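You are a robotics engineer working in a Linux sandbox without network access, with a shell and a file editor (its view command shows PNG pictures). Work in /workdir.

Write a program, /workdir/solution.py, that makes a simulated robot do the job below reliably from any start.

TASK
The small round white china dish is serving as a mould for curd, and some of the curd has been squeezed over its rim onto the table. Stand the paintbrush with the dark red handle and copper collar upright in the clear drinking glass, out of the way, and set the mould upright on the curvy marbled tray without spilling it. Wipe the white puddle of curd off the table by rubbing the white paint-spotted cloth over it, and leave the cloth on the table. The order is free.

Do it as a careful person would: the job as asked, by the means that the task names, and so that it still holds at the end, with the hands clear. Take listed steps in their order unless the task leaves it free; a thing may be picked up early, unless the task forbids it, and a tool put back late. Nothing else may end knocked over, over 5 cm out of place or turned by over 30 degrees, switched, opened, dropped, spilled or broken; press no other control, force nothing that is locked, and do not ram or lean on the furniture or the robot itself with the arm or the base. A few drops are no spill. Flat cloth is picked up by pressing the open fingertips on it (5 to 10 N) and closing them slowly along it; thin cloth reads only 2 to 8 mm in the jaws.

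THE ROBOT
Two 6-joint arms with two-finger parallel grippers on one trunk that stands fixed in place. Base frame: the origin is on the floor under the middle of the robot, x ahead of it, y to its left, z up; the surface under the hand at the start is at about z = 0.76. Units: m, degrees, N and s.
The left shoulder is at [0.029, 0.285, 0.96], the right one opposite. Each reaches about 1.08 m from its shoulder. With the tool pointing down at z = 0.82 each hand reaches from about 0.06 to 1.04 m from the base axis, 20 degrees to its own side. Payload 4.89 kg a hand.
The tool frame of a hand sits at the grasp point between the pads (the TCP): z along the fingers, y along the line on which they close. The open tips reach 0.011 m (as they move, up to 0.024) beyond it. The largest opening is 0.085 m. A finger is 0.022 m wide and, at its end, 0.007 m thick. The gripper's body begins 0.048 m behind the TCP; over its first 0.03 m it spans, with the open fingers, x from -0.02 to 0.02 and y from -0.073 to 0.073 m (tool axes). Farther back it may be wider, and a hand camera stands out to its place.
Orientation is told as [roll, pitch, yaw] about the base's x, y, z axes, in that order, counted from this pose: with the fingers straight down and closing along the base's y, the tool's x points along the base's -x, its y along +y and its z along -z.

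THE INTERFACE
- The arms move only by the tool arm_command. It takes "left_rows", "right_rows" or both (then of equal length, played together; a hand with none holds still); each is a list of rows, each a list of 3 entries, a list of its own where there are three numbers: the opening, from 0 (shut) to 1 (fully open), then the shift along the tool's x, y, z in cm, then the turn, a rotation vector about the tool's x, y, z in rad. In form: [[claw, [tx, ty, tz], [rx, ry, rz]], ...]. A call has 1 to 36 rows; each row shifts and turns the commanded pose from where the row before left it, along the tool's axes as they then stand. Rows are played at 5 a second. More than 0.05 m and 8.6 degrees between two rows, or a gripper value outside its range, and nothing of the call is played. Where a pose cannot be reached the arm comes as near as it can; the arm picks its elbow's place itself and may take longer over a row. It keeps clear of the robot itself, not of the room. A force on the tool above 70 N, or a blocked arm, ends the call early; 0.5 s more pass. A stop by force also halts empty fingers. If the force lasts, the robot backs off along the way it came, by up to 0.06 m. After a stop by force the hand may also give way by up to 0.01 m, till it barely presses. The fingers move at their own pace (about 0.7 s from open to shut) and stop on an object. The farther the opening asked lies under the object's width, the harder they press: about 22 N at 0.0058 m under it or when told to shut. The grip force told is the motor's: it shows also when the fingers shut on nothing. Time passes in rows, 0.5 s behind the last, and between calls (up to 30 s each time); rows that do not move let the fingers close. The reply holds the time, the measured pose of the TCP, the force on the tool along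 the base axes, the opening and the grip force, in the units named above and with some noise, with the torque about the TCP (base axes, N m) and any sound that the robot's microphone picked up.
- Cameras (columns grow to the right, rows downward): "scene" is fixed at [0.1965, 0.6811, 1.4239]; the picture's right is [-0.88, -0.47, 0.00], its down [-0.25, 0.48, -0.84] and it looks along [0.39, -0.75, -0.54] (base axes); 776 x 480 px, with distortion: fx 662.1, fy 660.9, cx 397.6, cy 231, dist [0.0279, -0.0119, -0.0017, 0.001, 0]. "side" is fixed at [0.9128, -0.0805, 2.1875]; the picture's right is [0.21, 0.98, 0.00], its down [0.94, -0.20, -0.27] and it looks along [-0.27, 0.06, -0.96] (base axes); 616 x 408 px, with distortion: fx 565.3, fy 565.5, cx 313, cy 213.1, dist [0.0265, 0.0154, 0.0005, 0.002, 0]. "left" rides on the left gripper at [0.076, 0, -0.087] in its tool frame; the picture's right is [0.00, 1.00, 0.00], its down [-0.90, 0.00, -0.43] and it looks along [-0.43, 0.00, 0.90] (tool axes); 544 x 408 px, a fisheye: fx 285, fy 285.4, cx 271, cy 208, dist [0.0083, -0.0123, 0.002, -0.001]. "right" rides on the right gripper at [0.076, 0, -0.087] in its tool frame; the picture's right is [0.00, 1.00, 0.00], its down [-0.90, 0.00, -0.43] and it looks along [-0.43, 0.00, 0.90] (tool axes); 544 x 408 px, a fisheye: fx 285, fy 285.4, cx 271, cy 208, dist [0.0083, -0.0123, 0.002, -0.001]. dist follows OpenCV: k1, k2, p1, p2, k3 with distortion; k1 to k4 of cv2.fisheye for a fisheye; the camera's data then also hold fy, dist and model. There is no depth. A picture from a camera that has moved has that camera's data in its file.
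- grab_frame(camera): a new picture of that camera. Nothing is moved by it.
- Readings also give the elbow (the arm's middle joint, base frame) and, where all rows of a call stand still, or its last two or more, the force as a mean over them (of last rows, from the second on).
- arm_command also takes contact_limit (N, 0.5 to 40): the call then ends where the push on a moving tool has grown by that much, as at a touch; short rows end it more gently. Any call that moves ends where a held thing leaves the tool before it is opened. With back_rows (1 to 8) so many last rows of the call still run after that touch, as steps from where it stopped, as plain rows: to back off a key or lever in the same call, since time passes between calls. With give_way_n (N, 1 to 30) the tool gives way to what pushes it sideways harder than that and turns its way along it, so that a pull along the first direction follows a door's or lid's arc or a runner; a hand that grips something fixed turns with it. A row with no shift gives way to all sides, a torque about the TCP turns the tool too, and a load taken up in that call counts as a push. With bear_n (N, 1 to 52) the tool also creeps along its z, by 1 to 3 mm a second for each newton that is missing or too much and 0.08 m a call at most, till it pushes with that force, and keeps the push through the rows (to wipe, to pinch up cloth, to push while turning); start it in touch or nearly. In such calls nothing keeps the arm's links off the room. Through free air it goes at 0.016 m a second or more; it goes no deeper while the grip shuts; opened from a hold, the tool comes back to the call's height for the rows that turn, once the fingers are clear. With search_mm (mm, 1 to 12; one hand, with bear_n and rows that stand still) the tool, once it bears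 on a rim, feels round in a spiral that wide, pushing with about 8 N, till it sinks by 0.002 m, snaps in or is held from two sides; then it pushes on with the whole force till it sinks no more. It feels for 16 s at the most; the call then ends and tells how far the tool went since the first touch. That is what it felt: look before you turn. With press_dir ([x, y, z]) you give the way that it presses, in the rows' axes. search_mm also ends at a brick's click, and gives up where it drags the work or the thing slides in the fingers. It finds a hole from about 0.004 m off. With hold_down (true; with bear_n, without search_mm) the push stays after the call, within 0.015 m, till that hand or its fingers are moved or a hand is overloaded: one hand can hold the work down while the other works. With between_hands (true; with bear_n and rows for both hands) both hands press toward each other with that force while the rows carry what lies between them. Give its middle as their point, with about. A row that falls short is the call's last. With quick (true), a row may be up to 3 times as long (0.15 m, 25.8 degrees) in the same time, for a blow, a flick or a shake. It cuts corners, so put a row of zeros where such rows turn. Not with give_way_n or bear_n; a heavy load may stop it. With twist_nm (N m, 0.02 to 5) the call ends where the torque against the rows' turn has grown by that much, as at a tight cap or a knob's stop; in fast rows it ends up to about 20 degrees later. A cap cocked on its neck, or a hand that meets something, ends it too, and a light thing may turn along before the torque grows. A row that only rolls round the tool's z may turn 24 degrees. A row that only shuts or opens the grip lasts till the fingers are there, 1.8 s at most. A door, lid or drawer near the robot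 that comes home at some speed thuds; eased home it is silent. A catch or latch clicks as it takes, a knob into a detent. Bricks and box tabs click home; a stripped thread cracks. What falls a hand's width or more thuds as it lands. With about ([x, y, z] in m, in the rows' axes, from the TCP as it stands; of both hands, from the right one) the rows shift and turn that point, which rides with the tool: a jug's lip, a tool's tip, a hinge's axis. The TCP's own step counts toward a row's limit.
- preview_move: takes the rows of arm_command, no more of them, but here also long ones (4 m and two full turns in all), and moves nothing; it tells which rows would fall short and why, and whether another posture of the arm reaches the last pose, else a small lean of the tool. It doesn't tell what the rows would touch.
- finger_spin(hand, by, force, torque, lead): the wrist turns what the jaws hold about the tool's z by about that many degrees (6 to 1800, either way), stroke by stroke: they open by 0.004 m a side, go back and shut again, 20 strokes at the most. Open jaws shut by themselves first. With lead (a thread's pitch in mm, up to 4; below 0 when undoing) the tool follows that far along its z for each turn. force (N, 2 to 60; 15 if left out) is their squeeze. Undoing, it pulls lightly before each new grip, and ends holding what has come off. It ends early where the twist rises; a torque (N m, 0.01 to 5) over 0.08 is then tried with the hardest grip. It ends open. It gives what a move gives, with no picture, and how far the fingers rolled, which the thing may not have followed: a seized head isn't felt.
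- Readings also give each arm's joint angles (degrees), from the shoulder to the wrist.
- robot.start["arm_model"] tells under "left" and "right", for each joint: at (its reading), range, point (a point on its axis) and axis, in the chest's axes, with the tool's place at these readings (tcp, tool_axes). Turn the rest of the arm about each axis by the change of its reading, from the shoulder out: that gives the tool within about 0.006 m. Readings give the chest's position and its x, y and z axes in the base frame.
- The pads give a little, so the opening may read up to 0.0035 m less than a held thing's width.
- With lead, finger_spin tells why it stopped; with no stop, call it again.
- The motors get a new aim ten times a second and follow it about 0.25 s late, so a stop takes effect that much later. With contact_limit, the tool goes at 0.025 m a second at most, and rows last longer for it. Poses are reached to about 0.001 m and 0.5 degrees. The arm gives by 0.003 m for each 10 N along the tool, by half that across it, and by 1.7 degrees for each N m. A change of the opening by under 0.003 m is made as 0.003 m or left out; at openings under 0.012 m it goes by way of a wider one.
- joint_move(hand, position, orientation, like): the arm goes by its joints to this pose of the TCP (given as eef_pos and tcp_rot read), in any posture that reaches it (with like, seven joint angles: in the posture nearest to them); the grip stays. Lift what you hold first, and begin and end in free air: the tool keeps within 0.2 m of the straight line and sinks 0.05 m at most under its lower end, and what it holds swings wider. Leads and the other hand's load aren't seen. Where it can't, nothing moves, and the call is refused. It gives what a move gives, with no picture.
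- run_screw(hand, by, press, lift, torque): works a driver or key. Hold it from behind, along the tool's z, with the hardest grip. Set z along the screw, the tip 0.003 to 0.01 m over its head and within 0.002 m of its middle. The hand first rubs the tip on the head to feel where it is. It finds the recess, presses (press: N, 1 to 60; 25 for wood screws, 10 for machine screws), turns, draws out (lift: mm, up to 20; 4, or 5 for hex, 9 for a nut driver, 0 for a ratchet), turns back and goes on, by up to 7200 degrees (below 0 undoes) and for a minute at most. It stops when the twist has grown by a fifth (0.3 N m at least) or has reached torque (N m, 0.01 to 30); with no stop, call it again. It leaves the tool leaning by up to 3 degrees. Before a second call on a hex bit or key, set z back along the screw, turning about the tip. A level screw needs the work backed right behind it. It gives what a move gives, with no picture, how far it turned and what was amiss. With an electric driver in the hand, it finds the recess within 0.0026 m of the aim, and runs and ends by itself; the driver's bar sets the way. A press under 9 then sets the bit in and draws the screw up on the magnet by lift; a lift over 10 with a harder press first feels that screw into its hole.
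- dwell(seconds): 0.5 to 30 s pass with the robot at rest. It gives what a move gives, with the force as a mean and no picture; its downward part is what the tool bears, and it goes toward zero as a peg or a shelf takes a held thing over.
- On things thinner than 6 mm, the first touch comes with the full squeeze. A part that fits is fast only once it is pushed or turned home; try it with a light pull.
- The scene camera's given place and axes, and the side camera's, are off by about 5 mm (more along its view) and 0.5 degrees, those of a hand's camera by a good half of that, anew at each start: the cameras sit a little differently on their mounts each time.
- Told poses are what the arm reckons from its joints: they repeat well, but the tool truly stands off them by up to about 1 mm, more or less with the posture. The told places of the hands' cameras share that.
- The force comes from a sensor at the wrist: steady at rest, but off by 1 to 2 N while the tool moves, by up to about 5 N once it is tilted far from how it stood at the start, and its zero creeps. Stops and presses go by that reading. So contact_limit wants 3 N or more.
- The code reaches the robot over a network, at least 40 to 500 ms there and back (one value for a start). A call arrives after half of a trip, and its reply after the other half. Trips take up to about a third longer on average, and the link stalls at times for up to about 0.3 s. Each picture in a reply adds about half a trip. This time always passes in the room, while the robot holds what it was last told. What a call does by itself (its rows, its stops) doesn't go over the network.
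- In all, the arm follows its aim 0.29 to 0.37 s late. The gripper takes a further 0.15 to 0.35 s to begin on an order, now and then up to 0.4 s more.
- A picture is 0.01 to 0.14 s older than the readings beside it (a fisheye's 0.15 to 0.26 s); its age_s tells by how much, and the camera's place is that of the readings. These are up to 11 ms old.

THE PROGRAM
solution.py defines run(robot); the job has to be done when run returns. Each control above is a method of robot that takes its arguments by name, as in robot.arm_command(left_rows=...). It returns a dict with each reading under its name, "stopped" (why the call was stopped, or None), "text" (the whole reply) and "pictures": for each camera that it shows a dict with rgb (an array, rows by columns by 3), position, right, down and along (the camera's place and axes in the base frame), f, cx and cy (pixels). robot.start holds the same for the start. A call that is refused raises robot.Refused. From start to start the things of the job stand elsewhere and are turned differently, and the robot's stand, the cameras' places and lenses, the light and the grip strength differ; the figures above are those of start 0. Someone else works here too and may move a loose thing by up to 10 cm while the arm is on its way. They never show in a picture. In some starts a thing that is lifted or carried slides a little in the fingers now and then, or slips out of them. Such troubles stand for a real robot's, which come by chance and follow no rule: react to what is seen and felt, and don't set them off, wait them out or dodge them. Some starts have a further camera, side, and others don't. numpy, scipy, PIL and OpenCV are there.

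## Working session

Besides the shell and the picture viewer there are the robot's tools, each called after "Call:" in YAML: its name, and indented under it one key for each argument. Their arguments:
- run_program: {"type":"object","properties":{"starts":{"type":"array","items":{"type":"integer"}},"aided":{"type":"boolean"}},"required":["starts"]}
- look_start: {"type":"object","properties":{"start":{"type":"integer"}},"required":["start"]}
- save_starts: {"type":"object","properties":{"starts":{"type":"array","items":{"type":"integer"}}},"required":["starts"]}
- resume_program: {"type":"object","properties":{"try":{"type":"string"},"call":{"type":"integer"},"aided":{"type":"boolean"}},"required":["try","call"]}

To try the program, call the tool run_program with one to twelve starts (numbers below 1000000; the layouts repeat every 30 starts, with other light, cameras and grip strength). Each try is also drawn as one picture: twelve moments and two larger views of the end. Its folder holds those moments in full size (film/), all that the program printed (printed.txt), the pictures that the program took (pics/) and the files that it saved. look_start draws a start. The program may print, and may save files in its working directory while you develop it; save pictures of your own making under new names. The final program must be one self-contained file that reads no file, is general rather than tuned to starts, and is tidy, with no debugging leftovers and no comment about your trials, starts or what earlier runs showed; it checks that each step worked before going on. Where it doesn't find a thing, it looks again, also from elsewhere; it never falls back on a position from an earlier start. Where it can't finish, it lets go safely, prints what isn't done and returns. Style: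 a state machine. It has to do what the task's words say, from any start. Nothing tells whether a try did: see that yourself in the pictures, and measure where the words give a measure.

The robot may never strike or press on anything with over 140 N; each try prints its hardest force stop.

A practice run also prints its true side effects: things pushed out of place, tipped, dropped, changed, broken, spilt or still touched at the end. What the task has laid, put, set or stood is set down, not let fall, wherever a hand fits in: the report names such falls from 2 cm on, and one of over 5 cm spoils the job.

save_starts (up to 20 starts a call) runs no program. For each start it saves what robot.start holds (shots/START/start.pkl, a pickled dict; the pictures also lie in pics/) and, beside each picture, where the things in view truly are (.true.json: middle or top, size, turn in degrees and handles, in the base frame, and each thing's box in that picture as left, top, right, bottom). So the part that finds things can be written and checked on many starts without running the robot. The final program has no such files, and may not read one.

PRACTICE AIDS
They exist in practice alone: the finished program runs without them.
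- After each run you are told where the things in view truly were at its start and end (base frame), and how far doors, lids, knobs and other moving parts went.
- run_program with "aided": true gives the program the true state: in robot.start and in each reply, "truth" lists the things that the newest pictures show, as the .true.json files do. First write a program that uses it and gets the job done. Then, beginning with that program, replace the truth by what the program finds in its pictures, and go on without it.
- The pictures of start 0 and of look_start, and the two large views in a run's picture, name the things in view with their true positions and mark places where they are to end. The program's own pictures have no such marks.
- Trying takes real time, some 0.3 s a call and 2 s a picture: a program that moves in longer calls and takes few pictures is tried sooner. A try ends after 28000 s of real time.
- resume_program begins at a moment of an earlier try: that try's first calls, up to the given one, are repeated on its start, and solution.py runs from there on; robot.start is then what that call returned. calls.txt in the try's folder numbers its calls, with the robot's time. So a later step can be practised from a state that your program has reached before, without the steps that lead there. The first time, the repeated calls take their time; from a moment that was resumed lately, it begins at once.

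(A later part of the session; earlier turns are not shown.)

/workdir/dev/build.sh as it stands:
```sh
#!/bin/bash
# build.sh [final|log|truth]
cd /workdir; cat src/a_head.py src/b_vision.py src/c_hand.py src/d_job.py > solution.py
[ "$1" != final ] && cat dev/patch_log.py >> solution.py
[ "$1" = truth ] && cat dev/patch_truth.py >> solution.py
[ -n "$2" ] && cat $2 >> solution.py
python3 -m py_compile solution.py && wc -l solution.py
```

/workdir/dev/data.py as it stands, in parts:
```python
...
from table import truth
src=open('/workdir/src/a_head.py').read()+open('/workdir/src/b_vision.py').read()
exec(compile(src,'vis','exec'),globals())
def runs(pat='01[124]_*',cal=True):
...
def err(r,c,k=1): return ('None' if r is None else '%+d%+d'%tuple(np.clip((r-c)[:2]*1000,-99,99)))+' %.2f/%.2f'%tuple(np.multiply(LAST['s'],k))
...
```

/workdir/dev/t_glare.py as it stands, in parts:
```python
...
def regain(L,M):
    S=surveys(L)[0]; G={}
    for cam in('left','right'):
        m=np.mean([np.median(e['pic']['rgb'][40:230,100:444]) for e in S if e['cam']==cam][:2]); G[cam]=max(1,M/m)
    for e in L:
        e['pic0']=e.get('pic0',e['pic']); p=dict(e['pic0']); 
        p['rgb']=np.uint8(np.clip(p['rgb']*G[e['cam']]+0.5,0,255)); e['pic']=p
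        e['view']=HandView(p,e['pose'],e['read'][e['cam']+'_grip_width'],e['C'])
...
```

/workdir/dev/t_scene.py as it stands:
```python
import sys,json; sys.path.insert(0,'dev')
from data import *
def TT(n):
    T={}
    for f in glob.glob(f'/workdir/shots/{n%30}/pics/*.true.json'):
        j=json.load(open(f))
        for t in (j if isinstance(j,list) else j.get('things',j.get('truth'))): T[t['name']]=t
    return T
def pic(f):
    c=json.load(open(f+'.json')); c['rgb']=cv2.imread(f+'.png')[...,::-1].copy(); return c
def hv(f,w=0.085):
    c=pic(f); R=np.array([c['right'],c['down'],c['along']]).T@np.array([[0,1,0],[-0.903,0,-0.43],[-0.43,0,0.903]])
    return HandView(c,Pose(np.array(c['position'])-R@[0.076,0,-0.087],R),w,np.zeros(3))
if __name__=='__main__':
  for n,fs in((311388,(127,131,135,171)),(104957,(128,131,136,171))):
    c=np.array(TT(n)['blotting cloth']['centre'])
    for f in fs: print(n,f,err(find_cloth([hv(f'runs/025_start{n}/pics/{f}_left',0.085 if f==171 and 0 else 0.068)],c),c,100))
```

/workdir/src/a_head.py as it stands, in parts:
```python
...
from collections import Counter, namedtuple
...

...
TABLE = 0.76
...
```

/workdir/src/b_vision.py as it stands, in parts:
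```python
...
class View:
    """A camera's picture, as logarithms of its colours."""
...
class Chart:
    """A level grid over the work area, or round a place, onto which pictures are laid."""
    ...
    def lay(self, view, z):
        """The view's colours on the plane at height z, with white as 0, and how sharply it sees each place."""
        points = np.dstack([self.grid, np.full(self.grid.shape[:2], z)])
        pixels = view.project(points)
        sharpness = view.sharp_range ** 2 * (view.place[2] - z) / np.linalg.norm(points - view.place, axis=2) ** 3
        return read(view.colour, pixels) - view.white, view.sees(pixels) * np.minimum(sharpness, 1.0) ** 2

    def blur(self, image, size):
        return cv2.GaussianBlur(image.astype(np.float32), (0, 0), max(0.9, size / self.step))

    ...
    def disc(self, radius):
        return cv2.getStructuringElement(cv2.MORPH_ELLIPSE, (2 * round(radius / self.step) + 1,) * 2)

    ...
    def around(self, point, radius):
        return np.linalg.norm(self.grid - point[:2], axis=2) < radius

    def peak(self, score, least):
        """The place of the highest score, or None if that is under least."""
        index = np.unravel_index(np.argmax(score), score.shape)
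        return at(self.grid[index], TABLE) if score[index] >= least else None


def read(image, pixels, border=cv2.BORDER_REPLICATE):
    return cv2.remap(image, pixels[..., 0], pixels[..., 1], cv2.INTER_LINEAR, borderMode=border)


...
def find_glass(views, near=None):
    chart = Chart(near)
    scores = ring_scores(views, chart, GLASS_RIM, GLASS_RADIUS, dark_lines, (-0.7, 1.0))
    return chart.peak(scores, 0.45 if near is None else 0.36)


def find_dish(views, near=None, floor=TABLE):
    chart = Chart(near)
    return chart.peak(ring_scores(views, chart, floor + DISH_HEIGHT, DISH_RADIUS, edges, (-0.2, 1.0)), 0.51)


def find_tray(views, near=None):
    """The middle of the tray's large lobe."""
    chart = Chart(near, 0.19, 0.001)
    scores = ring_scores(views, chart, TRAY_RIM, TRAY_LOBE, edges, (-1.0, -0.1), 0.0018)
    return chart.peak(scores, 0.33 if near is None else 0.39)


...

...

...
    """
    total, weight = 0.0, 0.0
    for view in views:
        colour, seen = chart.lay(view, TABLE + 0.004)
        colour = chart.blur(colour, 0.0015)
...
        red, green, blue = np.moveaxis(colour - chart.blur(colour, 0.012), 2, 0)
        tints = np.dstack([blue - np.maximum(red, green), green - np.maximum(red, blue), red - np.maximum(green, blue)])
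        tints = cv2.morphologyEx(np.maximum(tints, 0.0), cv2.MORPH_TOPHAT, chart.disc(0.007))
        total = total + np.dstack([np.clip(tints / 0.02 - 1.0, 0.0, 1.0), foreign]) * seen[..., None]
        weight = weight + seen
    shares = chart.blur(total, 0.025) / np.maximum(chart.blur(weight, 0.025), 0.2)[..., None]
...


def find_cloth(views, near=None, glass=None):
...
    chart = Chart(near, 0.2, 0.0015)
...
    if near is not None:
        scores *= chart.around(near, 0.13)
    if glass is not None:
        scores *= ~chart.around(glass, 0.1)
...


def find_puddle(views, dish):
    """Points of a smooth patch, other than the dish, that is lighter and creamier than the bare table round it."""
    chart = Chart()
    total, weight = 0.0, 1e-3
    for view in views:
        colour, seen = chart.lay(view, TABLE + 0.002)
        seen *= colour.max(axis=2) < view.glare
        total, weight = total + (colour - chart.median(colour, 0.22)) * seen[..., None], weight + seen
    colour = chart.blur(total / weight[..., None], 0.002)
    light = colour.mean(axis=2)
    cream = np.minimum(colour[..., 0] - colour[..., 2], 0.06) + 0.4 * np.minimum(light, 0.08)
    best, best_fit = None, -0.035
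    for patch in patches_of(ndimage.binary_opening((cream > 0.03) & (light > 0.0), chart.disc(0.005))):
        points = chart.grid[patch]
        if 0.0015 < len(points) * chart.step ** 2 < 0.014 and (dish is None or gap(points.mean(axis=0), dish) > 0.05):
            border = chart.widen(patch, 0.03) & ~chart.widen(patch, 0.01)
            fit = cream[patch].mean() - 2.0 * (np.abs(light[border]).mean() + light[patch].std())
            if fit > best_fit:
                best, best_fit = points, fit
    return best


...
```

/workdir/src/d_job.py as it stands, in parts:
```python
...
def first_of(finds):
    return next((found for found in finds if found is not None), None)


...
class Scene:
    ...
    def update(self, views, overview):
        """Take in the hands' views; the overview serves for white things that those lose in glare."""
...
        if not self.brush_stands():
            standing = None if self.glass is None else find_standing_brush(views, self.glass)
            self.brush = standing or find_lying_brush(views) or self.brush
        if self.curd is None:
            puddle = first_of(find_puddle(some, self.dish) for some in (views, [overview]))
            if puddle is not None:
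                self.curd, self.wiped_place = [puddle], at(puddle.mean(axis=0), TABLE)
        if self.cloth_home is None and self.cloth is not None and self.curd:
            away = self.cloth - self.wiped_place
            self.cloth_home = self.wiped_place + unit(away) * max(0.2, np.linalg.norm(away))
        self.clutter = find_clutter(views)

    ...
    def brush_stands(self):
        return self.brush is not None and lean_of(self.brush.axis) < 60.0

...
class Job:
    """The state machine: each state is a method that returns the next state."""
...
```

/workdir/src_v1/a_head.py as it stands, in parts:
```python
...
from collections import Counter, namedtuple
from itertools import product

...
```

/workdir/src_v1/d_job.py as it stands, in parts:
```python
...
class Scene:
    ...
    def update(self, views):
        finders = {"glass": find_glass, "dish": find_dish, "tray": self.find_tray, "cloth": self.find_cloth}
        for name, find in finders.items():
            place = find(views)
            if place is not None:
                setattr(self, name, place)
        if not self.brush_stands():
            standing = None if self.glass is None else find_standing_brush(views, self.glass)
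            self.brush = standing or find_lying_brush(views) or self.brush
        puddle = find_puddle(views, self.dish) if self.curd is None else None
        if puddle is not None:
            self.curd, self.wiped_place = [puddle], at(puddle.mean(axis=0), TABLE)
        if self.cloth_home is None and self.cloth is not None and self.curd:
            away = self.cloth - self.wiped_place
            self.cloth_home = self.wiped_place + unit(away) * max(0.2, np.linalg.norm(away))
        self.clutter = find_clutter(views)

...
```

View /workdir/view/m2.png

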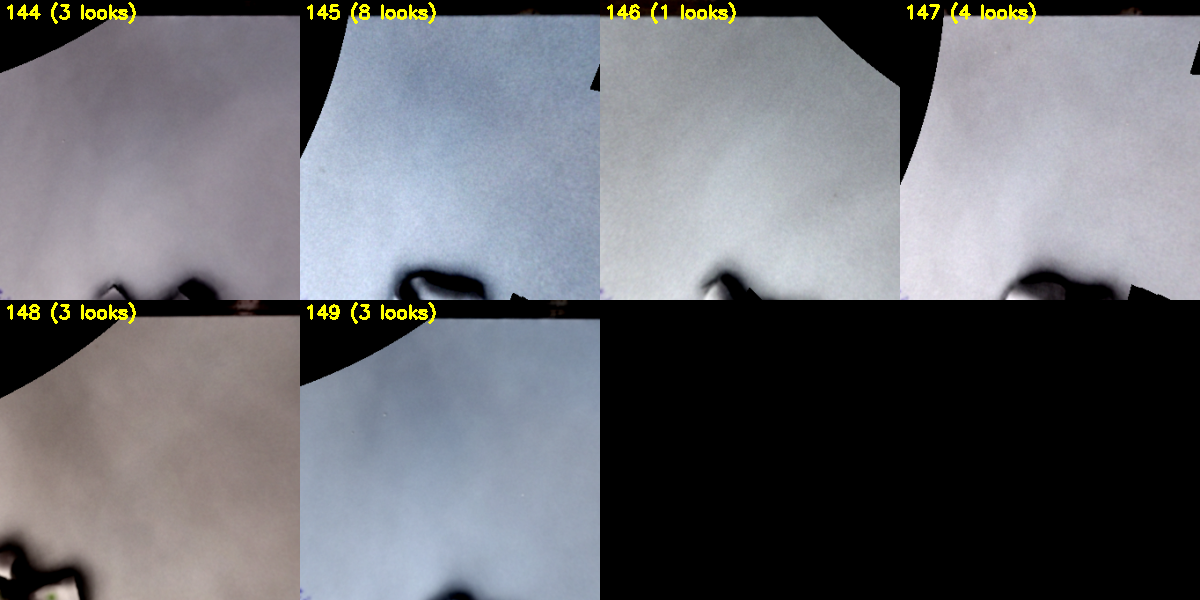

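```bash
cd /workdir && cp dev/final_v1.py solution.py && python3 - <<'E'
s=open('src/b_vision.py').read()
old=s[s.index('def find_cloth('):s.index('def find_puddle(')]
new='''def cloth_scores(views, chart, flat):
    """How thickly small, faint violet, green and pink spots lie at each place, with no gaudy paint among them.

    Dark places rule a flat cloth out as well; in a crumpled one they may be folds.
    """
    total, weight = 0.0, 0.0
    for view in views:
        colour, seen = chart.lay(view, TABLE + 0.004)
        colour = chart.blur(colour, 0.0015)
        foreign = (np.ptp(colour, axis=2) > 0.5) | (colour.mean(axis=2) < -0.8) & flat
        red, green, blue = np.moveaxis(colour - chart.blur(colour, 0.012), 2, 0)
        tints = np.dstack([blue - np.maximum(red, green), green - np.maximum(red, blue), red - np.maximum(green, blue)])
        tints = cv2.morphologyEx(np.maximum(tints, 0.0), cv2.MORPH_TOPHAT, chart.disc(0.007))
        total = total + np.dstack([np.clip(tints / 0.02 - 1.0, 0.0, 1.0), foreign]) * seen[..., None]
        weight = weight + seen
    shares = chart.blur(total, 0.025) / np.maximum(chart.blur(weight, 0.025), 0.2)[..., None]
    gaudy = cv2.dilate(shares[..., 3], chart.disc(0.025))
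    return np.cbrt(shares[..., :3].prod(axis=2)) * np.maximum(1.0 - gaudy / 0.06, 0.0)


def find_cloth(views, near=None, glass=None):
    """The middle of the cloth's spots. Each kind of camera has its own say; away from a known place it takes more."""
    chart = Chart(near, 0.2, 0.0015)
    scores = sum(cloth_scores(list(alike), chart, near is None) for _, alike in groupby(views, key=type))
    if near is not None:
        scores *= chart.around(near, 0.13)
    if glass is not None:
        scores *= ~chart.around(glass, 0.1)
    return chart.peak(chart.blur(scores, 0.018), 0.012 if near is None else 0.006)


'''
s=s.replace(old,new); open('src/b_vision.py','w').write(s)
s=open('src/a_head.py').read()
s=s.replace('from itertools import product','from itertools import groupby, product'); open('src/a_head.py','w').write(s)
s=open('src/d_job.py').read()
old=s[s.index('        finders = {"glass"'):s.index('        if not self.brush_stands():\n            standing')]
new='''        self.glass = first_of([find_glass(views), self.glass])
        self.dish = first_of([find_dish(views), self.dish])
        self.tray = first_of([self.find_tray(views), self.tray])
        self.cloth = first_of([self.find_cloth(views + [overview]), self.cloth])
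'''
s=s.replace(old,new); open('src/d_job.py','w').write(s)
E
cat > dev/t_glare2.py <<'E'
import sys; sys.path.insert(0,'dev')
from t_scene import *
import t_glare
cv2.setNumThreads(1)
for pat in sys.argv[1].split(','):
  for name,L in runs(pat):
    o=name[9:]; ov=View(pic('runs/'+name+'/pics/000_scene'))
    for M in (0,230,250):
        for e in L[:6]: e['pic']=e.get('pic0',e['pic'])
        t_glare.regain(L[:6],M); S=L[:6]; V=[e['view'] for e in S]; T=TT(int(name.split('start')[1]))
        o+=' | '+err(find_cloth(V+[ov],None,np.array(T['water glass']['centre'])),np.array(T['blotting cloth']['centre']),100)
    print(o,flush=True)
E
(python3 dev/t_glare2.py '014_*,015_*' > /tmp/g1.txt 2>&1 & python3 dev/t_glare2.py '020_*,021_*' > /tmp/g2.txt 2>&1; wait); cat /tmp/g1.txt /tmp/g2.txt
```

```text
60 | +2+5 5.68/1.75 | +2+4 3.88/1.22 | +5+2 3.34/1.10
61 | +15+8 6.11/1.79 | +21+10 3.98/0.99 | +24+10 3.44/0.94
62 | +18+7 5.86/2.10 | +20+7 4.39/1.98 | +21+7 3.69/1.66
63 | +9+4 6.36/1.74 | +11+3 5.00/1.19 | +12+1 4.01/0.90
64 | +3+9 7.77/2.36 | +4+9 5.53/1.70 | +4+9 4.78/1.64
65 | +3+9 6.96/2.13 | +4+9 5.10/1.53 | +4+9 4.06/1.53
70 | +7+6 6.02/1.80 | +7+6 4.20/1.36 | +9+7 3.40/1.09
80 | +6+6 6.69/1.87 | +8+6 5.07/1.47 | +5+6 4.35/1.33
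81 | +12+10 7.27/2.22 | +14+12 5.80/1.81 | +15+13 4.97/2.35
82 | +12+9 6.63/2.31 | +15+7 4.76/1.50 | +16+7 3.93/1.30
83 | +14+0 6.63/2.03 | +14+0 5.40/1.40 | +16-2 4.47/1.14
84 | +10+9 6.13/2.15 | +15+9 4.40/1.28 | +16+9 3.59/0.99
85 | +10+9 5.50/1.67 | +13+9 4.11/1.26 | +15+9 3.37/1.17
86 | +11+10 7.17/2.19 | +16+10 5.33/1.62 | +16+10 4.64/1.40
87 | +13+11 7.06/2.32 | +15+13 5.31/1.51 | +15+14 4.42/1.20
89 | +10+3 5.60/1.95 | +15+0 4.00/1.18 | +16-1 3.36/1.02
110 | +8+0 6.56/2.01 | +11-1 5.08/1.37 | +11-2 4.27/1.25
111 | +11+6 7.09/2.04 | +12+6 6.59/1.88 | +14+6 5.20/1.35
112 | +15+7 6.26/2.14 | +16+6 4.54/1.26 | +16+6 3.78/1.08
113 | +13+8 6.65/2.02 | +14+9 5.29/1.32 | +14+9 4.28/1.13
114 | +9+12 6.85/2.36 | +12+12 5.68/1.83 | +13+13 4.51/1.19
115 | +6+9 6.39/2.16 | +7+9 5.45/1.68 | +7+9 4.36/1.31
116 | +11+3 5.41/1.50 | +11+1 4.17/1.14 | +11+0 3.45/1.03
117 | +7+2 3.54/0.84 | +7+2 3.36/0.79 | +4+1 2.78/0.65
118 | +10+7 3.96/1.27 | +13+7 3.11/0.89 | +16+7 2.31/0.77
119 | +10+7 6.38/2.27 | +12+7 4.76/1.77 | +15+7 3.92/1.91
```

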